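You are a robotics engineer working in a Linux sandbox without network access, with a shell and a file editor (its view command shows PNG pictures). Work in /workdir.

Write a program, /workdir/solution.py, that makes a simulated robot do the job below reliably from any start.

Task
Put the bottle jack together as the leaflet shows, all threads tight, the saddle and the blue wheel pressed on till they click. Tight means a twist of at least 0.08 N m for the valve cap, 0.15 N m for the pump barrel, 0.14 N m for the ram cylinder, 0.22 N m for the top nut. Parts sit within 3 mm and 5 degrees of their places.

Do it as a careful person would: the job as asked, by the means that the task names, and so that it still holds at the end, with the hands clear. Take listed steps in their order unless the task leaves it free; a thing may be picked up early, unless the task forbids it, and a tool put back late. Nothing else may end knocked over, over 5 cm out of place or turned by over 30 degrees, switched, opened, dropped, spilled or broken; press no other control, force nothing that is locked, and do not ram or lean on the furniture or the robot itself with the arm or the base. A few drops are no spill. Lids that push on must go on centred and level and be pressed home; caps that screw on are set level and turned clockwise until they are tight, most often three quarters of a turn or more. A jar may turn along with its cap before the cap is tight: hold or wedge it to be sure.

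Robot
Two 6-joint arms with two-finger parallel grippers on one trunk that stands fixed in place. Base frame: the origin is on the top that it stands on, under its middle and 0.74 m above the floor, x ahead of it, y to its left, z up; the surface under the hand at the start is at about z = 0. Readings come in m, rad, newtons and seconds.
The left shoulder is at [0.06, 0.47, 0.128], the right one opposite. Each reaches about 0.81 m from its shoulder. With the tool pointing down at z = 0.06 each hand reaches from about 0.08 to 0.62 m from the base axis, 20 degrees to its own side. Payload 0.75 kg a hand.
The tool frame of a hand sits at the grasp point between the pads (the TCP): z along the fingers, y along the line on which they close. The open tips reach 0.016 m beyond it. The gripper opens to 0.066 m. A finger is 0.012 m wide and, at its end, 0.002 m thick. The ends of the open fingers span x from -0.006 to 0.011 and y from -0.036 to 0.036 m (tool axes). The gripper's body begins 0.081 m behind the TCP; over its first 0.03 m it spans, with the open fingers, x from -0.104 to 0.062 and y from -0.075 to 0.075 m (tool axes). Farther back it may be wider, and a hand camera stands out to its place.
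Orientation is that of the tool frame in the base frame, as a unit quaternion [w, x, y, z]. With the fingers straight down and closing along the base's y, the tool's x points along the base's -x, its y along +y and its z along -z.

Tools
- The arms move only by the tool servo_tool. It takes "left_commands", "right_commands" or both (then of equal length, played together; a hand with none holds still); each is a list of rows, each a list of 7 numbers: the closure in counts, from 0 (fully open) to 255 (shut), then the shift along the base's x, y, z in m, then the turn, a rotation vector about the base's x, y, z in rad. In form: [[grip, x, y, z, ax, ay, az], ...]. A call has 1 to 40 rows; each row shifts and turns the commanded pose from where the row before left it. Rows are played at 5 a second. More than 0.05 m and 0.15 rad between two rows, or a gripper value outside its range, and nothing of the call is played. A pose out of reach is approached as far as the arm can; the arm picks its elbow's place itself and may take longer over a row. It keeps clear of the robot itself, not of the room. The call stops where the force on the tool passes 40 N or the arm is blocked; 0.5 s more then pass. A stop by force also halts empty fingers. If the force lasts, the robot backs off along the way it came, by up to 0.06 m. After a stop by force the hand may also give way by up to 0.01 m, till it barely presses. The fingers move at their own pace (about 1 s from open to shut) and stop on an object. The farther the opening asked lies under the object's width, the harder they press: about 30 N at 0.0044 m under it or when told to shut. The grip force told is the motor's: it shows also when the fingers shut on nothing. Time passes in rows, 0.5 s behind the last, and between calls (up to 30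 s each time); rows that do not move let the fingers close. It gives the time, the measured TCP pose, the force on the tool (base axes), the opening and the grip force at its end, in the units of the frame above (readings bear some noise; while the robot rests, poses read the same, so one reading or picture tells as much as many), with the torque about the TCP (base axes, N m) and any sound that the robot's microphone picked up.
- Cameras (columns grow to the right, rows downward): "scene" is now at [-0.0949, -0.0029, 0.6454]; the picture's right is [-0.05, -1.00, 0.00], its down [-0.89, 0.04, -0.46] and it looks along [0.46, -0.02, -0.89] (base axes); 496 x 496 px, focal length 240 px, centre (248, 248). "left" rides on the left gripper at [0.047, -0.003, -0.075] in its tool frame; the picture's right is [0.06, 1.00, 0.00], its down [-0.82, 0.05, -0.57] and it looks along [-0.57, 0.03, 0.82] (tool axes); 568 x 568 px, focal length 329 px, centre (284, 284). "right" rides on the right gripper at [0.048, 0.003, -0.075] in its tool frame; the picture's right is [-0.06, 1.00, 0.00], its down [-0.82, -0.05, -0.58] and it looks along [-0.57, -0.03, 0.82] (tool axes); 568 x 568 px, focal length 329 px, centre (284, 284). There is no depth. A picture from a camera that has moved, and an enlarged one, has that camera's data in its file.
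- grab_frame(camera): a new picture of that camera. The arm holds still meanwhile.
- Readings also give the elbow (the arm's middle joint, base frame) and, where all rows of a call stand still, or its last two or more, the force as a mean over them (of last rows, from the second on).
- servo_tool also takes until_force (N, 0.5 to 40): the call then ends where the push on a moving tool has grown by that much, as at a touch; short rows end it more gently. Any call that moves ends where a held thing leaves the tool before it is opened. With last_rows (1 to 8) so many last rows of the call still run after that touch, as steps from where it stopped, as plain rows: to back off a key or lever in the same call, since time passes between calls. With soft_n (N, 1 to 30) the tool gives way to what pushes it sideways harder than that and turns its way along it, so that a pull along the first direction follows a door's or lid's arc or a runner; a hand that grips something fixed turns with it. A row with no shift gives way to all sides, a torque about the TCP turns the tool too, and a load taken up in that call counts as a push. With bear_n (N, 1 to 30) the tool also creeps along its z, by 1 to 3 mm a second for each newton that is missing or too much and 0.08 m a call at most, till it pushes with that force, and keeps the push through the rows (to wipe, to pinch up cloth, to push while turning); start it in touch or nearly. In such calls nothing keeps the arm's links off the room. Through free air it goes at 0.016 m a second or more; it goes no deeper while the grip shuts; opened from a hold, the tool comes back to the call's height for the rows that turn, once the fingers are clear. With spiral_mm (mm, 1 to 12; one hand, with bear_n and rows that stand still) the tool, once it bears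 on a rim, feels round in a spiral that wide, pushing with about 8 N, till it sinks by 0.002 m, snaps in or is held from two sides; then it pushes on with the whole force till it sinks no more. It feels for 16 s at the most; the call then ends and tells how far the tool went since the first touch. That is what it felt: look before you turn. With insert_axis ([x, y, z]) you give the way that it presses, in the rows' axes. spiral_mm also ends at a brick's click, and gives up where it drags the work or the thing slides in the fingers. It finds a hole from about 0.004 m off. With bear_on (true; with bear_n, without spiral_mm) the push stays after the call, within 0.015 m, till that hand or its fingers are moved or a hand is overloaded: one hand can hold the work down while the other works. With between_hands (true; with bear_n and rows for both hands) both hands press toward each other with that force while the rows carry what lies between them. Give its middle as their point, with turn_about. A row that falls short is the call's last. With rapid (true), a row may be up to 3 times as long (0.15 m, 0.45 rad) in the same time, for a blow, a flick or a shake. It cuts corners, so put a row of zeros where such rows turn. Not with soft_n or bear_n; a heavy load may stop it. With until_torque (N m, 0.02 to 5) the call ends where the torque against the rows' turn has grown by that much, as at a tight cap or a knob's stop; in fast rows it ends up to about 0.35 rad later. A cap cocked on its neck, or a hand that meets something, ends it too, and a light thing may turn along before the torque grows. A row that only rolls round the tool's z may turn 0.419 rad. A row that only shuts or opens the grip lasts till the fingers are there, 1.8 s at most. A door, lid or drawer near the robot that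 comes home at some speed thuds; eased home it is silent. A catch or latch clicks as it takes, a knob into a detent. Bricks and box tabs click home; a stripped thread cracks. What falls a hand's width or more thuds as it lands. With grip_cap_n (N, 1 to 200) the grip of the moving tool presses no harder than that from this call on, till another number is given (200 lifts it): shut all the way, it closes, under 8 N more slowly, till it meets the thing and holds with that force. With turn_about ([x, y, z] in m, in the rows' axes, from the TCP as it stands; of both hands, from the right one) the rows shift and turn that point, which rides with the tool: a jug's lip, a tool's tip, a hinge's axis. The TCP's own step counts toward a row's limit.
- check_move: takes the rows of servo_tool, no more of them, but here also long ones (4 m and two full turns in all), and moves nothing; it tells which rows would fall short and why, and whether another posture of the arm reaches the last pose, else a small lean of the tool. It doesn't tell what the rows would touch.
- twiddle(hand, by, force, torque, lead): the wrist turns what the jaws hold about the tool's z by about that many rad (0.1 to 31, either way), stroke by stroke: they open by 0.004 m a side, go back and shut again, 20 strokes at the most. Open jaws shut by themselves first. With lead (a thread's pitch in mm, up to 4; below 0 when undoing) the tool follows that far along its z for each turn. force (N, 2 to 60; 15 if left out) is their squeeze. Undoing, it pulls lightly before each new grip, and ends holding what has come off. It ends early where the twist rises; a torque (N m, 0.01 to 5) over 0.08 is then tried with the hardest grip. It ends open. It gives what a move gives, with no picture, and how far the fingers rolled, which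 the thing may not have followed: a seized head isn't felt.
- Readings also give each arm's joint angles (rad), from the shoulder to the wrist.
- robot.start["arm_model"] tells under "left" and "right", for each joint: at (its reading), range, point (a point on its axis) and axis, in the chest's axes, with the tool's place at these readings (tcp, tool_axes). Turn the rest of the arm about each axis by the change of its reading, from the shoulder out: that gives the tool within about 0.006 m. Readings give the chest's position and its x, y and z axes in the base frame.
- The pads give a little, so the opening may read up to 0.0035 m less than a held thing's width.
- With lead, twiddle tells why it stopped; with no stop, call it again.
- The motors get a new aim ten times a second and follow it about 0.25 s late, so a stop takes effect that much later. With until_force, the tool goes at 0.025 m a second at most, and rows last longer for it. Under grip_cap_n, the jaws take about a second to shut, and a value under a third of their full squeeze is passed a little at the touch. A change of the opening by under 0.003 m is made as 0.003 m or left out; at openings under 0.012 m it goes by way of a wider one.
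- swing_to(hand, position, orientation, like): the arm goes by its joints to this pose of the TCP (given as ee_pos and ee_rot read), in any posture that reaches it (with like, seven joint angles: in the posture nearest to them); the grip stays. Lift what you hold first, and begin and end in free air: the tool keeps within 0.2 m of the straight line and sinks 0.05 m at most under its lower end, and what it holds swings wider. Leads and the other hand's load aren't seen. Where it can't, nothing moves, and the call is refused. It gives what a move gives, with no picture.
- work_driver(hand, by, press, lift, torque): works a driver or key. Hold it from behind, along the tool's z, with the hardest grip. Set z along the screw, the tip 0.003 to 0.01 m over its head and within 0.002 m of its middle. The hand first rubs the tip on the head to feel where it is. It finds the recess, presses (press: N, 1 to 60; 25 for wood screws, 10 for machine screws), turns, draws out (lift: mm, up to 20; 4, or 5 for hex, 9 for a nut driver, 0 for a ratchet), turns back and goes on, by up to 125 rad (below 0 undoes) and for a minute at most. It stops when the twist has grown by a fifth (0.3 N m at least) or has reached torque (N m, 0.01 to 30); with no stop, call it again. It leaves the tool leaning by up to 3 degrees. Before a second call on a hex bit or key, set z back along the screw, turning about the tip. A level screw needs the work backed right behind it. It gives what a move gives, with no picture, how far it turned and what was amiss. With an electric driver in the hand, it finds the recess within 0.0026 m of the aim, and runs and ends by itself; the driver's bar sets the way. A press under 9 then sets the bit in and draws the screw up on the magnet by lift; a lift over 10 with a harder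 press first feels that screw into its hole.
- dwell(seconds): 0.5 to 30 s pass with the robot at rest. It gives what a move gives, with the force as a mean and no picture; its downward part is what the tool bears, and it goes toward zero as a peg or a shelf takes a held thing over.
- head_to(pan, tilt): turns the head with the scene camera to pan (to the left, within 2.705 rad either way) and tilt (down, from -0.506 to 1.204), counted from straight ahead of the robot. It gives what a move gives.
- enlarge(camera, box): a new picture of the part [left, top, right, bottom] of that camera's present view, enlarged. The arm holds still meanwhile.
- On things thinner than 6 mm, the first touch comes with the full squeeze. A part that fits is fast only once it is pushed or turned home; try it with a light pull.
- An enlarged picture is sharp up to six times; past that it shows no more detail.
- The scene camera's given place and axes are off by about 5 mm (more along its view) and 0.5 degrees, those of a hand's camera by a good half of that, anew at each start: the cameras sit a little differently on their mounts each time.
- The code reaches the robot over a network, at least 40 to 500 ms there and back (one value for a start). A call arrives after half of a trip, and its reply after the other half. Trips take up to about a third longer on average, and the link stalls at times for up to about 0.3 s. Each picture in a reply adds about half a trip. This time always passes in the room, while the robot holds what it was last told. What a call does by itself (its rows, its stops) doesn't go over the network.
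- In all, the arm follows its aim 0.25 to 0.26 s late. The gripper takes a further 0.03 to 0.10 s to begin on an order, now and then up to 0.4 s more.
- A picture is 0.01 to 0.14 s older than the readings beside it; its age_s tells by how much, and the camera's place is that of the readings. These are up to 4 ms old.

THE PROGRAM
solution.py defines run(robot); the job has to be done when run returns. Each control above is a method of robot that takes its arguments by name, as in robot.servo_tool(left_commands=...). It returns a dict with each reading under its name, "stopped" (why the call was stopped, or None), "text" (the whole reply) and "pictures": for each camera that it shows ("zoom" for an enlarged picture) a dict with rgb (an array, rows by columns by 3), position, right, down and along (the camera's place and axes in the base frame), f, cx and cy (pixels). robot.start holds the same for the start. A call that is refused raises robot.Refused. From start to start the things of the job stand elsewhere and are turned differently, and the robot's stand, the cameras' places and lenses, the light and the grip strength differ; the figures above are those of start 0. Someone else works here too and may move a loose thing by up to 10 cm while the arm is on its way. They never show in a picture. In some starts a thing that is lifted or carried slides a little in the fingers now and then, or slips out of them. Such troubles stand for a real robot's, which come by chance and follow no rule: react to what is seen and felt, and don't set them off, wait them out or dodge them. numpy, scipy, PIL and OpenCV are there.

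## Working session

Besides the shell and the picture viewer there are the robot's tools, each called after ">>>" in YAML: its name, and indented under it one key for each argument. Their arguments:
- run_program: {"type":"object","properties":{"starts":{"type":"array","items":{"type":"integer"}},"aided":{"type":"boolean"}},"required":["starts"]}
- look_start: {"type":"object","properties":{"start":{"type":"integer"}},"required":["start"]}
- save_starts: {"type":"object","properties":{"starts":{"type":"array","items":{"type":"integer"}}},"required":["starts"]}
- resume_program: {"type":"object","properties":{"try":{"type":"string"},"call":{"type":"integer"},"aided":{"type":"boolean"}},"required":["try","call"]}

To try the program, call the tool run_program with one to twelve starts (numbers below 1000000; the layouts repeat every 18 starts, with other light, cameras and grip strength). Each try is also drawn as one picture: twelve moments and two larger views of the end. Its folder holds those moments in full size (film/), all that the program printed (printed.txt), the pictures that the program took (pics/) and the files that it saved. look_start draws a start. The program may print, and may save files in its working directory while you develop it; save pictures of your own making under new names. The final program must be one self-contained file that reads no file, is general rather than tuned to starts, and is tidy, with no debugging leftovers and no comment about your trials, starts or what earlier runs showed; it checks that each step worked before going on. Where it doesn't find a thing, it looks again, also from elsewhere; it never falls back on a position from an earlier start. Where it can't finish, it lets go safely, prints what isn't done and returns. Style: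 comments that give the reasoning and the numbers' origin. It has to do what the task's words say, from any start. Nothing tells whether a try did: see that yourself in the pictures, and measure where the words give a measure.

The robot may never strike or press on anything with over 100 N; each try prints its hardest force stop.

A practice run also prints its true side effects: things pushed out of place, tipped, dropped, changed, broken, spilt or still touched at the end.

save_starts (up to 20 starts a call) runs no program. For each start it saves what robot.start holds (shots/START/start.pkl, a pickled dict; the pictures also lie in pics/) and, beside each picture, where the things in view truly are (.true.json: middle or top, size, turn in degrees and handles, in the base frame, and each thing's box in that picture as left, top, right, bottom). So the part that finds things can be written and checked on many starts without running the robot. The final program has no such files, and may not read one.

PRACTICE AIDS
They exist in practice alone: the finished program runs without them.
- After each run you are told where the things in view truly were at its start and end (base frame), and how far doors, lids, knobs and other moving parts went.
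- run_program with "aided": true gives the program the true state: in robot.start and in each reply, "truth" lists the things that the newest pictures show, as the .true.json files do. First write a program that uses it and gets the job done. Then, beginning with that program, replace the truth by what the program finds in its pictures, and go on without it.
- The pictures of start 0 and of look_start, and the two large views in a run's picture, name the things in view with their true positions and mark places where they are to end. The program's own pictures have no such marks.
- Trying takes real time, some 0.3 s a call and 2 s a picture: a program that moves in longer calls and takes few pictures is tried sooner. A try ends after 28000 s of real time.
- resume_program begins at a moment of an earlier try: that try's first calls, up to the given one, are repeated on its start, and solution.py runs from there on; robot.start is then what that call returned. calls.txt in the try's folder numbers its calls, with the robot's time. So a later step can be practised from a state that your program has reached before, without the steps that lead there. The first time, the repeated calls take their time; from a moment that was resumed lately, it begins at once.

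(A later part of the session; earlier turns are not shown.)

```bash
cd /workdir/dev; cat m8_plan.py
```

```text
# ---------------------------------------------------------------- where to take hold

PAD = np.array([2, 0, 10]) * MM   # the middle of the pads' flat ends, in the tool's axes

# For each kind: its width between the fingers and the places along its axis at which it may be taken,
# in mm, the best first. They leave the fingertips clear of what the part goes into.
HOLDS = {
    "valve": (10.6, [22.5, 13]), "cap": (28.1, [15, 10]), "washer": (26.5, [1.5]), "barrel": (25, [32, 22]),
    "seal": (3, [4]), "cylinder": (30.7, [100, 62]), "ram": (22, [126, 80]), "tank": (49, [72, 50]),
    "nut": (46.2, [14]), "wheel": (24, [11.5, 6]), "saddle": (31, [10.5, 6]), "spring": (22, [14.5, 10]),
    "plunger": (25, [40]), "lever": (15.8, [52]), "pin": (20, [46]), "handle": (22, [95]), "base": (2 * FORK, [40]),
}
RINGS = ("washer", "seal")
FLUSH = 7   # the place at which a ring is taken from the bare table: the fingertips are level with its underside
# The twist that the task asks for in N m, and the thread's pitch in mm.
SCREWED = {"cap": (0.08, 1.5), "barrel": (0.15, 1.5), "cylinder": (0.14, 2), "nut": (0.22, 2)}
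# Weight in N and height of its middle in mm, of the parts heavy enough to swivel between the fingers.
HEAVY = {"cylinder": (3.3, 57), "ram": (4.1, 70), "tank": (3.2, 45), "nut": (2.3, 12), "lever": (2.0, 50), "handle": (1.6, 85)}
WALL = 24.6   # a seal squashes in a grip across it, so it is taken by its wall, this many mm from its middle
CANT = 30 * DEG   # a hand that leans outward by a little more than a finger's back slopes gets down beside the cylinder
CLICKED = ("wheel", "saddle")
# A hold: the place on the part's axis, the hand's lean about the line on which the fingers close,
# and for a seal how far off its axis the pads are and how the hand leans outward from there.
Hold = collections.namedtuple("Hold", "station lean aside cant", defaults=(0, 0, 0))
# Lines of sight over the part of a hand's picture that the fingers leave free.
SIGHTS = unit([(x, y, 1) for x in np.linspace(-0.75, 0.75, 9) for y in np.linspace(-0.75, -0.05, 5)])


def opening(width):
    """How far the fingers open to leave a part. Inside a seal there is little room, but its wall must be free to tip over."""
    return min(OPEN, width + (0.0065 if width < 0.006 else 0.01))


def stroke(kind):
    """By how much the hand turns to and fro when it screws; beside the barrel the post is in the way."""
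    return 0.56 if kind == "barrel" else np.pi / 3


class Seat:
    """A part's place in the base's axes. It comes from the side that way points to, and starts to
    go in depth before it; from clear before it on, the hand is free to go any way. A light push
    leaves it short of its place by the length of a thread or a catch, or, for a thin ring, by what
    the fingertips stand out."""

    def __init__(self, kind, at, depth, clear=0, short=0, axis=Z, way=None, stand_off=0):
        self.kind, self.T = kind, pose(np.array(at) * MM, swing(Z, axis))
        self.entry = shifted(self.T, axis * stand_off * MM)
        self.depth, self.clear, self.short = depth * MM, max(depth, clear) * MM, short * MM
        self.way = axis if way is None else way
        self.solids = [solid.placed(self.T) for solid in SHAPE[kind]]


# The leaflet's steps 2 to 17.
STEPS = [
    *(Seat("valve", (*port, PLATE), 13.7) for port in PORTS),
    *(Seat("cap", (*port, 23.5), 8.2, 18, short=4.5) for port in PORTS),
    Seat("washer", (*STUD, PLATE), 12.8, short=5),
    Seat("barrel", (*STUD, 20.3), 10.5, short=4.5),
    Seat("seal", (*RING, PLATE), 15, short=15),
    Seat("cylinder", (*RING, PLATE), 11.2, short=6),
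    Seat("ram", (*RING, PLATE), 115),
    Seat("tank", (*RING, 23), 30, 141),
    Seat("seal", (*RING, 109), 4.5, 55.5, short=4.5),
    Seat("nut", (*RING, 114.5), 18.5, 50, short=8),
    Seat("wheel", (*WHEEL_STUD, 22.3), 10.4, short=3),
    Seat("saddle", (*RING, 154.5), 9.5, short=3),
    Seat("spring", (*STUD, 56), 5),
    Seat("plunger", (*STUD, 40.5), 20.5, 36),
    Seat("lever", (14, 0, PIVOT[2]), 17.5, axis=X, way=Z, stand_off=3.5),
    Seat("pin", (PIVOT[0], 19.5, PIVOT[2]), 34, axis=-Y),
    Seat("handle", (83, 0, PIVOT[2]), 38, axis=X),
]


def drawn_back(tool, by):
    return nudged(tool, [0, 0, -by, 0, 0, 0])


def hold_on(hold, roll=0):
    """The tool's pose in a part's axes. With no lean it comes from the part's far end."""
    on_axis = pose((0, 0, hold.station * MM), turn(Z * roll) @ DOWN @ turn(Y * hold.lean))
    return on_axis @ pose(Y * hold.aside * MM, X * hold.cant) @ pose(-PAD)


def rolls(kind, seated):
    """The turns about its axis at which a part can be held. Only square to the post can the hand work the barrel."""
    return np.arange(0, FULL, HALF if kind == "lever" or kind == "barrel" and seated else FULL / 6 if kind == "nut" else 15 * DEG)


def ways_to_hold(kind, T):
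    """The holds on a part that lies at T, each with what it costs to take a lesser place on the part."""
    flush = kind in RINGS and T[2, 3] < 0.01
    holds = [(Hold(station, lean * DEG, aside), 0.2 * rank) for lean in sorted(range(-165, 181, 15), key=abs)
             for rank, station in enumerate([FLUSH] if flush else HOLDS[kind][1]) for aside in ((WALL, -WALL) if kind == "seal" else (0,))]
    # A canted hand has the middle of the seal's round wall 3 mm beyond that of its pads, so that the tips stand out little.
    return holds + [(Hold(2.5 + 3 * np.cos(CANT), 0, side * (WALL + 3 * np.sin(CANT)), side * CANT), 0)
                    for side in (1, -1) if kind == "seal" and not flush]


class Site:
    """A pose at which a part lies, or is to be set, and how well each arm can hold it there."""

    def __init__(self, rooms, kind, T, seat=None, base=None):
        self.rooms, self.kind, self.T, self.seat, self.base = rooms, kind, T, seat, base
        self.width = HOLDS[kind][0] * MM
        self.known = {}

    def stations(self, tool):
        """The poses that the tool passes, from the hold on outward."""
        if self.seat is not None:
            out = self.base.T[:3, :3] @ self.seat.way
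            last = 0 if self.kind in SCREWED or self.kind in CLICKED else self.seat.short
            way = [shifted(tool, out * d) for d in (last, self.seat.depth, self.seat.clear + 0.02)]
            return way + [drawn_back(way[0], 0.045)]
        return [tool, drawn_back(tool, 0.03), drawn_back(tool, 0.07), shifted(tool, Z * 0.04)]

    def strain(self, arm, tool):
        """How awkward that pose of the tool is for the arm, and its joint angles on the way out."""
        tilt = np.arccos(np.clip(-tool[2, 2], -1, 1))
        askew = abs(tool[2, 1]) > 0.1 and self.kind != "seal"
        if askew or tilt > 70 * DEG or (self.seat and self.kind in SCREWED and tilt > 5 * DEG):
            return np.inf, None
        way = np.array([arm.joints(T) for T in self.stations(tool)])
        if self.seat and self.kind in SCREWED:
            way = np.vstack([way, way[0] + np.outer([-0.5, 0.5], np.eye(6)[5]) * stroke(self.kind)])
        spare = min(map(leeway, way))
        # A load makes the arm hang, so that its aim is straighter than the elbow is.
        weight, bend = HEAVY.get(self.kind, (0, 0))[0], way[:, 2].min() - CRANK
        if spare < 0 or bend < 0.4 + 0.05 * weight or np.abs(way - way[0]).max() > 1.5:
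            return np.inf, None
        stretch = (1 + 3 * weight) * max(0, 0.95 - bend) ** 2
        # The weights that the elbow, the wrist and the tool bring to bear on the shoulder, which stalls at some 12 N m.
        elbow, wrist, _ = links(arm.shoulder, way[0])
        levers = (np.array([elbow, wrist, tool[:3, 3]]) - arm.shoulder[:3, 3]) @ turn(Z * way[0][0]) @ X
        stretch += 2 * max(0, levers @ [9.3, 8.8, 3.9 + weight] - 10.5) ** 2
        # A leaning hand sees the ram end on, and would not notice if it hung askew.
        return (3 if self.seat and self.kind == "ram" else 1) * tilt ** 2 + stretch + 0.03 * abs(way[0][5]) + 3 * max(0, 0.15 - spare), way

    def squeeze(self, arm, way):
        """How little room the hand has on that way. The fingertips may come closer to things than the rest."""
        room, least = self.rooms[arm], 0.012
        width = opening(self.width) if self.seat else min(OPEN, self.width + 0.008)
        for q in way:
            least = room.clearance(q, width, enough=least, tips=False)
            if least < 1.5 * MM:
                return np.inf
        tips = min(room.clearance(way[0], w, enough=0.008) for w in (width, self.width))
        if tips < (-1.5 * MM if self.seat else 0):
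            return np.inf
        return 0.5 * (1 - least / 0.012) ** 2 + 0.25 * (1 - tips / 0.008) ** 2

    def admits(self, arm, tool):
        """Whether the arm reaches that pose of the tool, and has room there."""
        way = [arm.joints(T) for T in self.stations(tool)]
        return min(map(leeway, way)) > 0 and self.squeeze(arm, way) < np.inf

    def blindness(self, arm, tool):
        """How badly the hand's camera sees the base when the part is about to go in."""
        if self.seat is None:
            return 0
        camera = self.stations(tool)[1] @ arm.mount
        far = cast([(self.base.solids, inv(camera) @ self.base.T)], SIGHTS)[0]
        near = np.mean(far < 0.07)
        return 2 * near + max(0, 0.5 - 1.5 * (np.mean(far < np.inf) - near))

    def best(self, arm, hold):
        """The least cost of a hold over the rolls about the part's axis, and the tool's pose for it."""
        if (arm, hold) not in self.known:
            best = np.inf, None
            weight, height = HEAVY.get(self.kind, (0, 0))
            # The pads bear a twist of some 0.06 N m.
            if weight * abs(hold.station - height) * MM * np.hypot(*self.T[:2, 2]) < 0.06:
                tools = [self.T @ hold_on(hold, roll) for roll in rolls(self.kind, self.seat)]
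                for (cost, way), tool in sorted(((self.strain(arm, T), T) for T in tools), key=lambda offer: offer[0][0]):
                    if cost >= best[0] - 0.01:
                        break
                    cost += self.blindness(arm, tool)
                    if cost < best[0]:
                        best = min(best, (cost + self.squeeze(arm, way), tool), key=lambda offer: offer[0])
            self.known[arm, hold] = best
        return self.known[arm, hold]

    def workable(self, bound=np.inf):
        return any(self.best(arm, hold)[0] + extra < bound for hold, extra in ways_to_hold(self.kind, self.T) for arm in self.rooms)


def direct(arm, start, goal):
    """Whether the joints let the hand go straight from over one pose to over another. If not, a leaning
    hand may have to tilt on its way, and a heavy load swivels then."""
    way = np.array([arm.joints(shifted(between(start, goal, share), Z * 0.04)) for share in np.linspace(0, 1, 12)])
    return min(map(leeway, way)) > 0 and np.abs(np.diff(way, axis=0)).max() < 1


class Move:
    """The easiest way to take a part from one site to another, if there is one under the bound."""

    def __init__(self, start, goal, bound=np.inf):
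        self.start, self.goal, self.cost = start, goal, np.inf
        for (hold, cost), arm in itertools.product(ways_to_hold(start.kind, start.T), start.rooms):
            for site in sorted((start, goal), key=lambda site: not site.known):
                if cost < min(bound, self.cost):
                    cost += site.best(arm, hold)[0]
            if cost < min(bound, self.cost):
                take, leave = start.best(arm, hold)[1], goal.best(arm, hold)[1]
                if start.kind in HEAVY and hold.lean and not direct(arm, take, leave):
                    cost += 1.2
                if cost < min(bound, self.cost):
                    self.cost, self.arm, self.hold, self.take, self.leave = cost, arm, hold, take, leave


def cheapest(moves):
    return min(moves, key=lambda move: move.cost)


def rooms_of(bench, bodies):
    return {arm: Room(arm, bodies) for arm in bench.arms.values()}


def sites_of(rooms, thing):
    """A loose thing's site; two, if it lies and either end may go first."""
    flips = [overturned(EITHER_WAY[thing.kind])] if thing.either_way and abs(thing.T[2, 2]) < 0.5 else []
    return [Site(rooms, thing.kind, thing.T @ flip) for flip in [np.eye(4), *flips]]


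def seat_site(rooms, seat, base):
    return Site(rooms, seat.kind, base.T @ seat.entry, seat, base)


def stages(rooms, kind, near, lift=0.0):
    """Sites on the table at which a part can be set down: at eight spots with room around them, near to given points."""
    room = next(iter(rooms.values()))
    grid = [np.array([x, y, 0]) for x in np.arange(0.1, 0.55, 0.025) for y in np.arange(-0.4, 0.41, 0.025)]
    gaps = [room.gap(p + np.outer([0.02, 0.08], Z), enough=0.1, table=False) for p in grid]
    merits = [gap - 0.1 * min(np.linalg.norm(p - n) for n in near) - 0.1 * abs(p[1]) for p, gap in zip(grid, gaps)]
    spots = []
    for k in np.argsort(merits)[::-1]:
        if gaps[k] > 0.035 and len(spots) < 8 and all(np.linalg.norm(grid[k] - p) > 0.07 for p in spots):
            spots.append(grid[k])
    rests = [rest for rest, _ in RESTS[kind] if rest[2, 2] > -0.5 and carry(rest, skin_of(kind))[:, 2].min() < 5 * MM]
    poses = [pose(spot + Z * lift, Z * yaw) @ rest for spot in spots for rest in rests
             for yaw in (np.arange(0, FULL, 45 * DEG) if abs(rest[2, 2]) < 0.5 else [0])]
    return [Site(rooms, kind, T) for T in poses if room.gap(carry(T, skin_of(kind)), table=False) > 0.02]


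def rack_sites(bench, rooms):
    """The free places for a seal on the rack."""
    poses = [rack.T @ pose(np.array(at) * MM) @ RESTS[kind][0][0] for rack in bench.fixtures[1:] for kind, at in RACK if kind == "seal"]
    return [Site(rooms, "seal", T) for T in poses if all(np.linalg.norm(thing.centre - T[:3, 3]) > 0.04 for thing in bench.loose)]


def first_move(bench, thing, seat):
    """The first move of the easiest route to the seat, if there is one. A part that lies the wrong way, or out of
    reach of the arm that can fit it, is set down on the table on the way, once or twice;
    a seal on its rack, as a canted hand can't take it from the table."""
    rooms = rooms_of(bench, bench.bodies(without=[thing]))
    starts, goal = sites_of(rooms, thing), seat_site(rooms, seat, bench.base)
    best = cheapest(Move(start, goal) for start in starts)
    least, stop = best.cost, 1.5   # a stop on the way costs as much as a tool that leans by 70 degrees
    if least < stop + 0.5:
        return best
    reached, leading = [], []
    stops = rack_sites(bench, rooms) if thing.kind == "seal" else stages(rooms, thing.kind, [thing.centre, bench.base.centre])
    for stage in sorted(stops, key=lambda stage: -stage.T[2, 2]):
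        if least < 3.5 * stop and stage.T[2, 2] < 0.5 < goal.T[2, 2]:
            break
        first = cheapest(Move(start, stage, least - stop) for start in starts)
        last = Move(stage, goal, least - stop)
        reached, leading = reached + [first], leading + [last]
        detour = sum(np.linalg.norm((stage.T - end.T)[:2, 3]) for end in (starts[0], goal)) - np.linalg.norm((goal.T - thing.T)[:2, 3])
        if first.cost + stop + last.cost + detour < least:
            best, least = first, first.cost + stop + last.cost + detour
    for first, last in sorted(itertools.product(reached, leading), key=lambda pair: pair[0].cost + pair[1].cost):
        ends = first.cost + last.cost + 2 * stop
        if least > max(3.5 * stop, ends) and Move(first.goal, last.start, least - ends).cost < least - ends:
            return first
    return best if least < np.inf else None


def blocker(bench, thing, seat):
    """The loose part, if any, that keeps the hands from a thing or from its seat."""
    for where in [thing.centre] + ([carry(bench.base.T, seat.T[:3, 3])] if seat else []):
        near = sorted((t for t in bench.loose if t is not thing), key=lambda t: np.linalg.norm((t.centre - where)[:2]))
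        for count in range(min(len(near), 6) + 1):
            rooms = rooms_of(bench, bench.bodies(without=[thing, *near[:count]]))
            sites = sites_of(rooms, thing) if np.array_equal(where, thing.centre) else [seat_site(rooms, seat, bench.base)]
            if any(site.workable() for site in sites):
                if count:
                    return near[count - 1]
                break
    return None


def move_aside(bench, thing, places):
    """The move that takes a thing out of the way, and a hand's width from the base at each of its places, or None."""
    bodies = bench.bodies(without=[thing])
    spots = stages(rooms_of(bench, bodies + [([box(RED, -110, 110, -70, 70, 0, 60)], B) for B in places]
                            + [([rod(RED, 50, 0, 60)], upright(thing.T))]), thing.kind, [thing.centre])
    rooms = rooms_of(bench, bodies)
    starts, best = sites_of(rooms, thing), None
    for spot in spots:
        move = cheapest(Move(start, Site(rooms, thing.kind, spot.T), best.cost if best else np.inf) for start in starts)
        if move.cost < np.inf:
            best = move
    return best


# ---------------------------------------------------------------- where the base is to stand

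def handle_room(bench, B):
    """How much room the handle has on its way into a base at B."""
    seat = STEPS[-1]
    axis = carry(B @ seat.T, np.outer(np.linspace(0.02, 0.165 + seat.clear + 0.024, 12), Z))
    return Room(bench.arms["left"], [thing.body for thing in bench.fixtures]).gap(axis, 0.012)


def suits(bench, B, bound):
    """Whether all steps that are left can be done on a base at B, none with a cost over the bound.
    Rings can't be handed over, as they are hard to take from the bare table."""
    if handle_room(bench, B) < 0.008:
        return False
    base = Thing("base", B)
    rings = [thing for thing in bench.loose if thing.kind in RINGS and thing.T[2, 3] > 0.01]
    for n, seat in reversed(list(enumerate(bench.to_fit))):
        base.fitted = bench.base.fitted + [solid for earlier in bench.to_fit[:n] for solid in earlier.solids]
        rooms = rooms_of(bench, [thing.body for thing in [base, *bench.fixtures]])
        site = seat_site(rooms, seat, base)
        if not site.workable(bound) or any(Move(Site(rooms, ring.kind, ring.T), site, bound).cost > bound
                                           for ring in rings if ring.kind == seat.kind):
            log("unsuited", seat.kind, B[:2, 3], yaw_of(B) / DEG)
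            return False
    return True


class Slide:
    """The easiest way to slide the base to a goal, held low on its post. It is too heavy to be lifted."""

    def __init__(self, bench, goal):
        self.goal, self.cost = goal, np.inf
        self.places = [between(bench.base.T, goal, share) for share in np.linspace(0, 1, 7)]
        fixed = [thing.body for thing in bench.fixtures]
        sites = [Site(rooms_of(bench, fixed + [(bench.base.solids, B)]), "base", B) for B in self.places]
        for arm, lean, roll in itertools.product(bench.arms.values(), range(-45, 46, 15), range(0, 360, 90)):
            hold = pose(X * 22 * MM) @ hold_on(Hold(HOLDS["base"][1][0], lean * DEG), roll * DEG)
            strains, ways = zip(*(site.strain(arm, site.T @ hold) for site in sites))
            # Pulling takes the arm's strength as a load does, so it keeps its elbow bent.
            if max(strains) < np.inf and np.abs(np.diff([way[0] for way in ways], axis=0)).max() < 1:
                cost = max(strains) + 6 * max(0, 0.95 + CRANK - min(way[0][2] for way in ways)) ** 2
                if cost < self.cost:
                    cost += max(site.squeeze(arm, way) for site, way in zip(sites, ways))
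                if cost < self.cost:
                    self.cost, self.arm, self.hold, self.ways = cost, arm, hold, ways

    def in_the_way(self, bench):
        """The loose things that the base or the hand would meet."""
        def meets_hand(thing):
            room = Room(self.arm, [thing.body])
            return any(room.clearance(q, 0.05, enough=0.008) < 0.008 for q in [*self.ways[0], *self.ways[-1], *(w[0] for w in self.ways)])

        return [thing for thing in bench.loose if swept(self.places, carry(thing.T, skin_of(thing.kind))).any() or meets_hand(thing)]


def swept(places, points):
    """Which points come within 12 mm of the base's plate at one of its places."""
    return np.any([np.all(np.abs(carry(inv(B), points)[:, :2]) < [0.099, 0.059], axis=1) for B in places], axis=0)


def best_slide(bench):
    """The least slide after which the base suits all steps well, if there is one. The left arm has to reach the
    base's middle with a bent elbow, as the rings are on its side. A part that is in the way counts like 8 cm of sliding."""
    start, room = bench.base.T, Room(bench.arms["left"], [thing.body for thing in bench.fixtures])
    rack = next((thing.centre for thing in bench.loose if thing.kind in RINGS), start[:3, 3])
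    shoulder = bench.nearer_arm(rack).shoulder[:3, 3]
    skins = [carry(thing.T, skin_of(thing.kind)[::3]) for thing in bench.loose]
    rim, offers = np.array([(x, y, 10) for x, y in rounded(87, 47, 12)] + [(x, y, 10) for x in (-40, 0, 40) for y in (-47, 47)]) * MM, []
    for dx, dy, yaw in itertools.product(np.arange(-0.2, 0.21, 0.025), np.arange(-0.2, 0.21, 0.025), np.arange(-120, 121, 15) * DEG):
        B = shifted(start, [dx, dy, 0]) @ pose(rot=Z * yaw)
        if 0.28 < np.linalg.norm((carry(B, [RING[0] * MM, 0, 0]) - shoulder)[:2]) < 0.475 and handle_room(bench, B) > 0.03:
            places = [between(start, B, share) for share in np.linspace(0, 1, 5)]
            if room.gap(np.vstack([carry(place, rim) for place in places[1:]]), table=False) > 0.015:
                hits = np.add.reduceat(swept(places, np.vstack(skins)), np.cumsum([0] + [len(skin) for skin in skins[:-1]]))
                length = np.hypot(dx, dy) + 0.08 * abs(yaw)
                offers.append((length + 0.08 * np.count_nonzero(hits), length, B))
    best, least = None, np.inf
    for guess, length, B in sorted(offers, key=lambda offer: offer[0])[:80]:
        if guess < least - 0.01:
            slide = Slide(bench, B)
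            cost = length + 0.08 * len(slide.in_the_way(bench)) if slide.cost < np.inf else np.inf
            if cost < least - 0.01 and suits(bench, B, 1.35):
                best, least = slide, cost
    return best
```

```bash
cd /workdir/dev; cat m5_arm.py
```

```text
# ---------------------------------------------------------------- the arms
# Lengths and ranges are those of robot.start["arm_model"]. Angles about a link's own length count
# the same way round for both arms here; the left arm reads them with the other sign.

SHOULDER = {"left": pose((0.06, 0.47, 0.128)), "right": pose((0.06, -0.47, 0.128))}
UPPER_ARM, FOREARM, HAND = np.array([0.06, 0, 0.3]), 0.3, 0.1997
CRANK = np.arctan2(UPPER_ARM[0], UPPER_ARM[2])
# The ranges less what the joints may be misread by. Elbow and wrist also stay clear of being
# straight, where a small step of the tool would take a large one of the joints.
LOWEST = np.array([-2.9, -1.7, CRANK + 0.4, -2.9, 0.3, -2.9])
HIGHEST = np.array([2.9, 1.12, 2.9, 2.9, 2.08, 2.9])
DOWN = turn(Y * np.pi)   # the tool's axes when it points straight down


def links(shoulder, q):
    """The elbow, the wrist and the tool's pose at these joint angles."""
    upper = shoulder[:3, :3] @ turn(Z * q[0]) @ turn(Y * q[1])
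    lower = upper @ turn(Y * q[2])
    tool = lower @ turn(Z * q[3]) @ turn(Y * q[4]) @ turn(Z * q[5])
    elbow = shoulder[:3, 3] + upper @ UPPER_ARM
    wrist = elbow + lower[:, 2] * FOREARM
    return elbow, wrist, pose(wrist + tool[:, 2] * HAND, tool)


def tool_at(shoulder, q):
    return links(shoulder, q)[2]


def joints_for(shoulder, T):
    """The joint angles for a pose of the tool, with the elbow up. Out of reach, the elbow is straight."""
    T = inv(shoulder) @ T
    x, y, z = T[:3, 3] - T[:3, 2] * HAND
    upper = np.linalg.norm(UPPER_ARM)
    bend = np.arccos(np.clip((x * x + y * y + z * z - upper ** 2 - FOREARM ** 2) / (2 * upper * FOREARM), -1, 1))
    lift = np.arctan2(np.hypot(x, y), z) - np.arctan2(FOREARM * np.sin(bend), upper + FOREARM * np.cos(bend))
    waist = np.arctan2(y, x)
    R = (turn(Z * waist) @ turn(Y * (lift + bend))).T @ T[:3, :3]
    return np.array([waist, lift - CRANK, bend + CRANK, np.arctan2(R[1, 2], R[0, 2]),
                     np.arccos(np.clip(R[2, 2], -1, 1)), np.arctan2(R[2, 1], -R[2, 0])])


def leeway(q):
    """How far the joints are from their bounds; negative beyond them."""
    return min(np.min(q - LOWEST), np.min(HIGHEST - q))


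def row_between(A, B):
    return np.r_[B[:3, 3] - A[:3, 3], turn_of(B[:3, :3] @ A[:3, :3].T)]


OPEN = 66 * MM
STILL = np.zeros(6)
# By how much its aim must lead a joint before it slides, from small steps to and fro.
STICTION = np.array([3.5, 12, 9, 2.5, 4.5, 2.5]) * 1e-3
HANG = 1.2 * DEG   # by how much the hand hangs under a fresh aim, as the joints give


class Trouble(Exception):
    """A step went otherwise than it should."""


class Arm:
    """One arm. Its joints are misread by constant offsets, and both it and its camera are mounted a little
    otherwise than told; once that is known, q and T are its true angles and the tool's true pose."""

    def __init__(self, robot, side):
        self.robot, self.side = robot, side
        self.shoulder, self.offsets = SHOULDER[side], np.zeros(6)
        self.closure = 0
        self.load = None          # the thing in the fingers, and its pose in the tool's axes
        self.hold = None          # how it was taken
        self.jolted = False       # whether it has since been tilted or has met something
        self.push = 0             # the force that the hand was last told to bear down with
        self.clicks = 0
        self.note(robot.start)
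        self.aim_afresh()
        self.told_mount = inv(self.T) @ Picture(robot.start["pictures"][side]).T
        self.mount = self.told_mount

    def note(self, reply):
        w, *xyz = reply[self.side + "_ee_rot"]
        self.read = joints_for(SHOULDER[self.side], pose(reply[self.side + "_ee_pos"], Rotation.from_quat([*xyz, w]).as_matrix()))
        self.clock, self.width = reply["clock"], reply[self.side + "_width"]
        self.force = np.array(reply.get(self.side + "_mean force", reply[self.side + "_force"]))
        self.twist = reply[self.side + "_moment"] @ self.T[:3, 2]
        self.clicks += any(sound in reply.get("text", "") for sound in ("snap", "click"))
        return reply

    @property
    def q(self):
        return self.read + self.offsets

    @property
    def T(self):
        return tool_at(self.shoulder, self.q)

    def joints(self, T):
        return joints_for(self.shoulder, T)

    def aim_afresh(self):
        """At the start and after a stop, the robot aims at where its hand is."""
        self.lead = np.zeros(6)   # how far each joint's aim is from where it would rest without friction
        self.aimed = turn(-HANG * turn(Z * self.read[0]) @ Y) @ tool_at(SHOULDER[self.side], self.read)[:3, :3]

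    @property
    def slant(self):
        """The turn from the tool's axes as they are read to those that the rows have added up to."""
        return self.aimed @ tool_at(SHOULDER[self.side], self.read)[:3, :3].T

    def aim_for(self, q):
        """The pose to aim at for these true angles, but for a steady shift. The slant comes
        from the joints' give, so it must stay in the arm's plane when the hand rolls."""
        T, waist = tool_at(SHOULDER[self.side], q - self.offsets), turn(Z * (q - self.q)[0])
        return pose(T[:3, 3], waist @ self.slant @ waist.T @ T[:3, :3])

    def look(self):
        """A picture from the hand's camera, with the camera's true pose. The joints creep on after a
        move and a picture is older than its readings, so the arm first comes to rest."""
        self.play([STILL] * 2)
        pic = Picture(self.robot.grab_frame(camera=self.side)["pictures"][self.side])
        self.read = pic.read = joints_for(SHOULDER[self.side], pic.T @ inv(self.told_mount))
        pic.T = self.T @ self.mount
        return pic

    def in_view(self, load=True):
        """The fingers and what they hold, as bodies in the camera's axes."""
        bodies = [(finger_solids(round(self.width / MM)), inv(self.mount))]
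        if load and self.load:
            bodies.append((SHAPE[self.load[0].kind], inv(self.mount) @ self.load[1]))
        return bodies

    def play(self, steps, **options):
        """Play rows of shifts and turns, in as many calls as it takes."""
        rows = [[int(self.closure), *map(float, step)] for step in steps]
        for first in range(0, len(rows), 40):
            reply = self.note(self.robot.servo_tool(**{self.side + "_commands": rows[first:first + 40]}, **options))
            for row in rows[first:first + 40]:
                self.aimed = turn(row[4:]) @ self.aimed
            if reply["stopped"] or np.linalg.norm(turn_of(self.slant)) > 12 * DEG:
                self.aim_afresh()
            if self.load and self.closure == 255 and (self.width < 0.3 * HOLDS[self.load[0].kind][0] * MM
                                                      or "left the tool" in (reply["stopped"] or "")):
                (thing, held), self.load = self.load, None
                thing.T = self.T @ held
                raise Trouble("the %s slipped out of the fingers" % thing.kind)
            if reply["stopped"]:
                if "spiral_mm" in options or "until_torque" in options or "left the tool" in reply["stopped"]:
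                    break
                raise Trouble("the %s arm was %s" % (self.side, reply["stopped"]))
        return reply

    def follow(self, way, speed=0.03, **options):
        """Go by a list of joint angles, starting and ending gently. speed is in m a row; the tool
        turns by 4 rad for each m of that, which keeps under the 0.15 rad that a row may have. A nearly
        straight elbow goes slowly, as its friction reads as a large force then."""
        way = np.array([self.q, *way])
        fine = np.vstack([np.linspace(a, b, int(np.abs(b - a).max() / 0.02) + 1, endpoint=False)
                          for a, b in zip(way, way[1:])] + [way[-1]])
        poses = [self.aim_for(q) for q in fine]
        steps = np.array([row_between(a, b) for a, b in zip(poses, poses[1:])])
        elbow = np.abs(np.diff(fine[:, 2])) * 0.35 / np.maximum(fine[1:, 2] - CRANK, 0.4) ** 2
        lengths = [np.linalg.norm(steps[:, :3], axis=1), np.linalg.norm(steps[:, 3:], axis=1) / 4, elbow]
        done = np.r_[0, np.cumsum(np.max(lengths, axis=0) + 1e-9)]
        count = int(done[-1] / speed) + 1
        pace = np.convolve(np.ones(count), np.ones(min(count, 3)))
        marks = np.r_[0, np.cumsum(pace)] / pace.sum() * done[-1]
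        stops = np.array([np.interp(marks, done, joint) for joint in fine.T]).T
        poses = [self.aim_for(q) for q in stops]
        steps = [row_between(a, b) for a, b in zip(poses, poses[1:])]
        reply = self.play(steps, **options)
        for change in () if reply["stopped"] else np.diff(stops, axis=0):
            self.lead = np.clip(self.lead + change, -STICTION, STICTION)
        return reply

    def line_to(self, T, speed=0.015):
        """Take the tool straight to a pose."""
        start = self.T
        count = int(max(np.linalg.norm((T - start)[:3, 3]) / 0.005, np.linalg.norm(turn_of(inv(start) @ T)) / 0.1)) + 1
        return self.follow([self.joints(between(start, T, k / count)) for k in range(count + 1)], speed)

    def shift_aim(self, change, **options):
        """Shift the joints' aims by these angles."""
        row = row_between(self.aim_for(self.q), self.aim_for(self.q + change))
        count = int(max(np.linalg.norm(row[:3]) / 0.015, np.linalg.norm(row[3:]) / 0.08)) + 1
        return self.play([row / count] * count, **options)

    def step_to(self, T, **options):
        """One short step to a pose, aiming each joint that is to move ahead by its stiction.
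        Gives by how much the joints fell short, beyond that."""
        change, before = self.joints(T) - self.q, self.read
        lead = 0.8 * STICTION * np.clip(change / 0.004, -1, 1)
        self.shift_aim(change + lead - self.lead, **options)
        lead += change - (self.read - before)
        self.lead = np.clip(lead, -STICTION, STICTION)
        return lead - self.lead

    def settle_at(self, T, within=1.0 * MM, point=(0, 0, 0.015), tries=6):
        """Step toward a pose until a point that rides with the tool is where it should be. A force
        beyond what friction shows means that the hand has come down on something; it then eases off."""
        wound, force = np.zeros(6), max(6, self.force[2])
        for _ in range(tries):
            if self.off(T, point) < within:
                break
            wound += self.step_to(T)
            if self.force[2] > force + 12:
                log("landed", self.force, (self.T - T)[:3, 3] * 1e3)
                self.shift_aim(-wound)
                break
        return self.off(T, point) < within

    def off(self, T, point):
        """How far the tool is from a pose; a degree counts like a millimetre."""
        return max(np.linalg.norm(carry(self.T, point) - carry(T, point)),
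                   np.linalg.norm(turn_of(inv(T) @ self.T)) * MM / DEG)

    def open_to(self, width):
        """Set the opening for the rows to come."""
        self.closure = round(255 * np.clip(1 - width / OPEN, 0, 1))

    def grip(self, width, **options):
        self.open_to(width)
        return self.play([STILL], **options)
```

```bash
cd /workdir; cat dev/x_test.py; for d in runs/045_*; do echo "== $d"; grep -E "load seal|TROUBLE|seated seal|gripped|pressed" $d/log.txt | awk '/plan|load seal|seated seal|pressed/ || /seal/' | cut -c1-110 | head -16; done 2>&1 | head -120
```

```text
def drop_test(job, kinds):
    chance = np.random.default_rng(int(abs(job.base.T[0, 3]) * 1e7))
    for kind in chance.permutation(kinds)[:4]:
        seat = next(s for s in STEPS if s.kind == kind)
        job.to_fit, job.placed = [s for s in STEPS if s.kind == kind], False
        log("DROP", kind)
        try:
            thing = next(t for t in job.loose if t.kind == kind)
            rooms = rooms_of(job, job.bodies(without=[thing]))
            site = sites_of(rooms, thing)[0]
            move = Move(site, site)
            if move.cost == np.inf or not job.pick(thing, move):
                continue
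            arm = move.arm
            goal = shifted(arm.T, (job.base.centre - arm.T[:3, 3]) * [1, 1, 0] * chance.uniform(0, 0.25) + Z * chance.uniform(0.02, 0.15))
            job.travel(arm, arm.joints(goal))
            arm.load = None
            arm.grip(arm.width + 0.004)
        except (Trouble, StopIteration) as t:
            log("TROUBLE before drop", t)
        for failures in range(1, 4):
            try:
                job.recover(seat, regrip=False)
                log("after drop", [(t.kind, (t.centre * 1e3).round(), round(t.T[2, 2], 1)) for t in job.loose if t.kind == kind], truth=job.robot.grab_frame(camera="scene").get("truth"))
                if kind in ("cap", "valve"):
                    keep = job.loose
                    last = [t for t in keep if t.kind == kind and t.doubtful]
                    others = [t for t in keep if t.kind == kind and not t.doubtful] if last else []
                    job.loose = [t for t in keep if t not in others]; job.fixtures += others; job.to_fit = job.to_fit[:2 - len(others)]
                arm, tool = job.fetch(seat)
                job.check_load(arm, arm.look())
                log("DROP OK", kind, arm.hold, truth=job.robot.grab_frame(camera="scene").get("truth"))
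                job.set_down(arm)
                break
            except Trouble as t:
                log("TROUBLE", t)
        log("saved drop", kind, "wall %.0f" % (time.time() - Spy.t0))
        if time.time() - Spy.t0 > 3300:
            break
    job.to_fit = []


def begin(job):
    job.survey()
    job.to_fit = list(STEPS[6:11])
    global PATIENCE
    PATIENCE = 1500
    try:
        job.work()
    except Trouble as t:
        log("GAVE UP", t)
    log("final", truth_of(job, "seal"))
    with contextlib.suppress(Trouble):
        job.leave()
    drop_test(job, ["barrel", "pin", "handle", "cap", "plunger", "nut", "wheel", "saddle", "valve", "lever", "spring", "pin", "barrel"])
    return job
== runs/045_start100
[73] load seal False 3.900 (np.float64(0.16), array([ 0.61, -0.04,  0.29,  0.09,  0.02, -0.08])) (np.float64(0
[80] load seal False 3.900 (np.float64(0.4), array([ 0.01, -0.01,  0.12, -0.04, -0.03, -0.  ])) (np.float64(0.
[93] seated seal 0.468 0.751 [0.72 0.73 9.39] 1.411
[131] pressed 0.000 4.465
[138] seated seal 0.618 0.737 [ 0.47 -0.19  2.42] 5.938
[515] TROUBLE the fingers did not close on the seal
[534] seated seal 0.236 0.386 [-1.26  0.33  2.27] 6.197
[537] seated seal 0.293 0.332 [-4.43  0.53  2.14] 14.353
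[574] TROUBLE the seal is not to be seen
[589] seated seal 0.278 0.381 [-1.79  0.41  4.27] 6.760
[592] seated seal 0.301 0.342 [-2.31 -1.04  2.55] 8.196
[630] TROUBLE the seal is not to be seen
[645] seated seal 0.261 0.362 [-1.31 -0.65  8.93] 0.824
[648] seated seal 0.285 0.358 [-4.41  0.51  2.28] 14.076
[685] TROUBLE the seal is not to be seen
[700] seated seal 0.269 0.378 [-1.07  0.28  1.8 ] 6.727
== runs/045_start101
[70] load seal False 3.500 (np.float64(0.41), array([ 0.13,  0.22,  0.16, -0.04, -0.02, -0.02])) (np.float64(0
[77] load seal False 3.500 (np.float64(0.42), array([-0.02,  0.11,  0.1 , -0.  , -0.02,  0.  ])) (np.float64(0
[91] seated seal 0.107 0.446 [-0.81 -0.92  3.02] 7.443
[94] seated seal 0.278 0.679 [-1.64  2.08  6.59] 10.422
[145] pressed 0.000 4.334
[152] seated seal 0.498 0.696 [-0.68  0.95  4.08] 8.732
[480] TROUBLE the fingers did not close on the seal
[513] load seal False 5.000 (np.float64(0.44), array([-0.44,  0.49, -0.  , -0.09, -0.1 , -0.01])) (np.float64(
[519] load seal False 5.000 (np.float64(0.44), array([ 0.03,  0.06, -0.12,  0.16, -0.05,  0.04])) (np.float64(
[535] seated seal 0.639 0.639 [ 0.2  -0.05  2.72] 0.369
[573] pressed 0.000 3.897
[580] seated seal 0.589 0.589 [-0.14  0.37  1.39] 0.167
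== runs/045_start102
[132] load seal False 3.200 (np.float64(0.1), array([ 0.37,  0.08, -0.04, -0.04,  0.01, -0.05])) (np.float64(0
[140] load seal False 3.200 (np.float64(0.59), array([-0.01,  0.02,  0.06, -0.02, -0.04,  0.  ])) (np.float64(
[151] seated seal 0.118 0.604 [-0.41  1.55  4.39] 7.651
[193] pressed 0.000 2.994
[200] seated seal 0.755 0.792 [0.03 0.42 3.76] 7.135
[433] load seal False 5.000 (np.float64(0.19), array([ 0.55,  0.15, -0.05, -0.  ,  0.06,  0.06])) (np.float64(
[441] load seal False 5.000 (np.float64(0.24), array([ 0.11,  0.02, -0.18,  0.07,  0.01,  0.01])) (np.float64(
[459] seated seal 0.437 0.675 [-1.98 -0.65  3.59] 6.017
[508] pressed 0.000 3.861
[515] seated seal 0.783 0.805 [-1.52 -0.3   1.46] 4.747
== runs/045_start103
[141] load seal False 3.200 (np.float64(0.12), array([ 0.77, -0.09,  0.42, -0.09,  0.02,  0.11])) (np.float64(
[149] load seal False 3.200 (np.float64(0.53), array([-0.1 , -0.01,  0.01,  0.07, -0.04, -0.01])) (np.float64(
[160] seated seal 0.157 0.304 [-0.13 -0.07  9.75] 0.656
[163] seated seal 0.252 0.325 [ 0.13 -0.34  9.79] 0.967
[166] seated seal 0.260 0.389 [4.4  1.35 1.01] 13.420
[166] TROUBLE the seal is not on its seat
[184] seated seal 0.248 0.346 [-0.21 -0.25  9.73] 1.525
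[187] seated seal 0.330 0.369 [ 3.83 -2.8   0.53] 12.836
[245] load seal False 3.500 (np.float64(0.1), array([ 0.63, -0.13,  0.46, -0.08,  0.02,  0.09])) (np.float64(0
[252] load seal False 3.500 (np.float64(0.5), array([-0.12, -0.04,  0.05,  0.05, -0.05, -0.02])) (np.float64(0
[268] seated seal 0.233 0.360 [5.2  1.   4.09] 13.423
[271] seated seal 0.330 0.381 [1.41 0.9  4.16] 7.378
[274] seated seal 0.400 0.409 [0.69 0.19 9.77] 1.319
[320] pressed 0.000 16.018
[327] seated seal 0.300 0.442 [ 0.71  0.75 10.66] 0.825
[330] seated seal 0.303 0.453 [ 0.56  0.11 10.21] 1.776
== runs/045_start104
[70] load seal False 3.400 (np.float64(0.0), array([ 0.23, -0.12,  0.06, -0.01, -0.01,  0.03])) (np.float64(0.
[78] load seal False 3.400 (np.float64(0.47), array([-0.06, -0.08,  0.02,  0.02, -0.02, -0.01])) (np.float64(0
[91] seated seal 0.621 0.770 [-0.22  1.22 10.1 ] 1.086
[125] pressed 0.000 4.440
[132] seated seal 0.770 0.770 [0.15 1.19 0.46] 0.188
[495] TROUBLE the fingers did not close on the seal
[514] seated seal 0.352 0.352 [0.03 0.17 1.79] 0.146
[517] seated seal 0.433 0.462 [-0.02 -0.3   4.1 ] 7.252
[520] seated seal 0.374 0.374 [0.14 0.16 1.53] 0.186
[523] seated seal 0.403 0.422 [ 2.86 -3.81  2.46] 15.130
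[573] pressed 0.000 -0.943
[580] seated seal 0.369 0.369 [-0.23  0.65  0.49] 0.081
[583] seated seal 0.382 0.382 [0.02 0.1  0.96] 0.141
[586] seated seal 0.371 0.434 [-0.05 -0.38  4.34] 6.593
[628] pressed 0.000 -1.155
[635] seated seal 0.209 0.357 [ 0.82 -2.6   3.31] 7.095
== runs/045_start106
[111] load seal False 3.400 (np.float64(0.03), array([ 0.27, -0.25,  0.05,  0.02, -0.02, -0.04])) (np.float64(
[119] load seal False 3.400 (np.float64(0.53), array([ 0.01, -0.06, -0.1 , -0.1 , -0.03, -0.  ])) (np.float64(
[130] seated seal 0.337 0.593 [ 2.05 -0.16  3.63] 11.439
[170] pressed 0.000 11.396
[177] seated seal 0.435 0.659 [1.67 0.02 3.71] 11.494
[211] pressed 17.000 14.060
[230] pressed -17.000 6.719
[273] seated seal 0.727 0.727 [ 0.14 -0.11 -1.25] 0.302
[276] seated seal 0.749 0.749 [ 0.12 -0.12 -1.27] 0.224
[311] pressed 0.000 3.556
[318] seated seal 0.698 0.777 [ 0.14 -0.15  1.72] 5.890
[570] TROUBLE the fingers did not close on the seal
[589] seated seal 0.347 0.416 [-2.15 -1.86  4.16] 7.815
[592] seated seal 0.265 0.434 [1.7  1.96 3.39] 7.427
[595] seated seal 0.306 0.414 [-2.54 -2.06  4.08] 8.395
[598] seated seal 0.252 0.426 [1.85 2.05 3.06] 7.670
== runs/045_start91
[73] load seal False 4.200 (np.float64(-0.01), array([ 0.39,  0.26,  0.33, -0.07, -0.01,  0.05])) (np.float64(
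[78] load seal False 4.200 (np.float64(0.55), array([ 0.04,  0.05, -0.1 ,  0.05, -0.03,  0.01])) (np.float64(0
[91] seated seal 0.491 0.623 [ 0.39  0.8  10.32] 1.421
[136] pressed 0.000 2.637
[143] seated seal 0.674 0.735 [0.11 0.4  2.16] 6.745
[482] load seal False 4.900 (np.float64(-0.0), array([ 0.51, -0.04,  0.02,  0.03,  0.02,  0.07])) (np.float64(
[487] load seal False 4.900 (np.float64(0.08), array([ 0.02, -0.14, -0.07,  0.05,  0.  ,  0.  ])) (np.float64(
[505] seated seal 0.247 0.770 [3.26 3.81 1.75] 11.492
[532] seated seal 0.252 0.669 [0.07 4.65 2.01] 14.127
[556] seated seal 0.227 0.590 [-1.67  3.44  3.46] 7.953
[600] pressed 0.000 -0.836
[607] seated seal 0.194 0.742 [-0.04  4.15  1.13] 13.403
[629] seated seal 0.195 0.435 [-1.43  2.59  3.78] 8.135
[632] seated seal 0.494 0.661 [-0.08  4.13  2.58] 13.859
[632] TROUBLE the seal is not on its seat
[647] seated seal 0.442 0.616 [0.06 4.26 2.75] 13.399
== runs/045_start93
[76] load seal False 3.200 (np.float64(0.11), array([ 0.55, -0.01,  0.1 ,  0.01,  0.01,  0.08])) (np.float64(0
[83] load seal False 3.200 (np.float64(0.52), array([-0.05, -0.03,  0.04,  0.02, -0.03, -0.01])) (np.float64(0
[93] seated seal 0.353 0.563 [1.3  1.77 3.55] 11.057
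[134] pressed 0.000 11.730
[141] seated seal 0.290 0.611 [1.36 0.14 3.39] 12.444
[180] pressed 17.000 14.075
[209] pressed -17.000 6.494
[232] pressed 0.000 10.719
[239] seated seal 0.344 0.596 [ 1.01 -0.34  3.19] 9.595
[274] pressed 17.000 4.012
```

```bash
cd /workdir/dev; cat lib.py; cat devhead.py | head -70
```

```text
import glob,os,pickle,sys,time
from PIL import Image, ImageDraw
_d=os.path.dirname(os.path.abspath(__file__))
def source(): return ''.join(open(f).read() for f in sorted(glob.glob(_d+'/m[0-9]*.py')))
for _f in sorted(glob.glob(_d+'/m[0-9]*.py')): exec(compile(open(_f).read(),_f,'exec'))
np.set_printoptions(precision=2,suppress=True,linewidth=170)
def overlay(pic,bodies,scale=1,cols=((0,255,0),(0,255,255),(255,0,255),(255,255,0)),gain=1.4,others=()):
    im=np.clip(pic.rgb*gain,0,255).astype(np.uint8)
    im=cv2.resize(im,None,fx=scale,fy=scale,interpolation=cv2.INTER_CUBIC)
    for i,(s,T) in enumerate(bodies):
        o=Outline(pic,s,T,[b for j,b in enumerate(bodies) if j!=i]+list(others))
        for p in pic.pixels(carry(T,o.points)):
            q=np.rint((p+.5)*scale-.5).astype(int); im[max(q[1],0):q[1]+1+(scale>=2),max(q[0],0):q[0]+1+(scale>=2)]=cols[i%len(cols)]
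    return im
def sheet(ims,n,fn='/tmp/a.png',labels=None):
    h=max(i.shape[0] for i in ims); w=max(i.shape[1] for i in ims)
    W=Image.new('RGB',(w*n,h*((len(ims)+n-1)//n)))
    for k,i in enumerate(ims):
        im=Image.fromarray(np.ascontiguousarray(i))
        if labels: ImageDraw.Draw(im).text((3,3),str(labels[k]),fill=(255,255,255))
        W.paste(im,(w*(k%n),h*(k//n)))
    W.save(fn)
exec(open(_d+'/devhead.py').read())
def log(*a,**k):
    if os.environ.get("V"): print(*a)
def unpack(d):
    T=d['T']; p=Picture(dict(rgb=d['rgb'],f=d['f'],cx=d['centre'][0]+.5,cy=d['centre'][1]+.5,right=T[:3,0],down=T[:3,1],along=T[:3,2],position=T[:3,3])); p.read=d['read']; return p
def entries(run):
    f=open(glob.glob(f'{_d}/../runs/{run}*/log.pkl')[0],'rb'); out=[]
    while True:
        try: e=pickle.load(f)
        except EOFError: return out
        out.append({k:(unpack(v) if isinstance(v,dict) and 'rgb' in v else v) for k,v in e.items()})
def calls(run,a=0,b=10**9):
    f=open(glob.glob(f'{_d}/../runs/{run}*/calls.pkl')[0],'rb'); out=[]
    while True:
        try: c=pickle.load(f)
        except EOFError: return out
        if c[0]>b: return out
        if c[0]>=a: out.append(c)
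def rot_of(r,side):
    w,*x=r[side+'_ee_rot']; return Rotation.from_quat([*x,w]).as_matrix()

# ---- dev only
import pickle, time, copy
LOG = []
np.set_printoptions(precision=2, suppress=True, linewidth=200)
def log(*a, **k):
    s = ' '.join(('%.3f' % x) if isinstance(x, (float, np.floating)) else str(x) for x in a)
    with open('log.txt', 'a') as f:
        f.write('[%d] ' % Spy.calls + s + '\n')
    if k:
        k = {n: (packed(v) if isinstance(v, Picture) else v) for n, v in k.items()}
        with open('log.pkl', 'ab') as f:
            pickle.dump(dict(text=s, call=Spy.calls, **{'truth': Spy.truth, **k}), f)
def packed(p):
    return dict(rgb=p.raw, f=p.f, centre=p.centre, T=p.T, read=getattr(p, 'read', None))
class Spy:
    calls = 0
    t0 = time.time()
    truth = []
    def __init__(self, robot):
        self._r = robot; self.start = robot.start; self.Refused = robot.Refused
    def __getattr__(self, name):
        f = getattr(self._r, name)
        def g(**k):
            Spy.calls += 1
            if Spy.calls > 3600 or time.time() - Spy.t0 > 10000: raise SystemExit('dev guard')
            r = f(**k)
            if r.get('truth'): Spy.truth = r['truth']
            with open('calls.pkl', 'ab') as o: pickle.dump((Spy.calls, name, k, {n: v for n, v in r.items() if n not in ('pictures', 'truth', 'text')}), o)
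            with open('replies.txt', 'a') as o:
                o.write('[%d] %s %s\n' % (Spy.calls, name, {n: (len(v) if 'commands' in n else v) for n, v in k.items()}))
                if name not in ('grab_frame', 'enlarge'):
                    side = k.get('hand') or ('left' if 'left_commands' in k else 'right')
                    o.write('    ' + ' | '.join(l for l in r['text'].split('\n') if not l.startswith(('chest', 'head', 'left_' if side == 'right' else 'right_', side + '_j', side + '_el', side + '_ee_rot', side + ' joints'))) + '\n')
            return r
        return g
def save(job, name):
    st = dict(calls=Spy.calls, bench={k: v for k, v in job.__dict__.items() if k not in ('robot', 'arms')},
              arms={s: {k: v for k, v in a.__dict__.items() if k != 'robot'} for s, a in job.arms.items()})
    class P(pickle.Pickler):
        def persistent_id(self, o):
            if isinstance(o, type) and o.__name__ in ('Thing', 'Lathe', 'Block', 'Seat', 'Hold'): return ('cls', o.__name__)
            if isinstance(o, Arm): return ('arm', o.side)
    with open('state_%s.pkl' % name, 'wb') as f: P(f).dump(st)
    log('saved', name, 'wall %.0f cpu %.0f clock %.0f' % (time.time() - Spy.t0, time.process_time(), max(a.clock for a in job.arms.values())))
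def restore(cls, robot, fn):
    job = cls.__new__(cls); job.robot = robot
    job.arms = {s: Arm.__new__(Arm) for s in SHOULDER}
    class U(pickle.Unpickler):
        def persistent_load(self, p): return globals()[p[1]] if p[0] == 'cls' else job.arms[p[1]]
    st = U(open(fn, 'rb')).load()
    job.__dict__.update(st['bench']); Spy.calls = st['calls']
    job.to_fit = list(STEPS[len(STEPS) - len(job.to_fit):])
    job.__dict__.setdefault('lifted', set())
    for t in job.loose: t.__dict__.setdefault('doubtful', False)
    for s, a in job.arms.items(): a.jolted = False; a.__dict__.update(st['arms'][s]); a.robot = robot; a.hold = a.hold and Hold(*a.hold)
    return job

def truth_of(job, name):
    t = job.robot.grab_frame(camera='scene').get('truth', [])
    B = [x for x in t if x['name'] == 'jack base']
    if not B: return None
    B = pose([*B[0]['centre'][:2], 0], Z * B[0]['yaw'] * DEG)
    return [((carry(inv(B), x['centre']) * 1e3).round().tolist(), x['tilt'], x['yaw']) for x in t if name in x['name']]
def state(arm, tool, out, r=None):
    tip = arm.load[1][:3, 3]; d = carry(arm.T, tip) - carry(tool, tip)
    return 'left %.1f side %s tilt %s F %s w %.1f %s' % (d @ out * 1e3, (d - out * (d @ out)) * 1e3, turn_of(inv(tool) @ arm.T) / DEG, arm.force, arm.width * 1e3,
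        '' if r is None else ' | '.join(l for l in r['text'].split('\n') if not l.startswith(('chest', 'head', 'left', 'right', 'clock'))))
def state2(arm, tool, out, r):
    d = arm.T[:3, 3] - tool[:3, 3]
```

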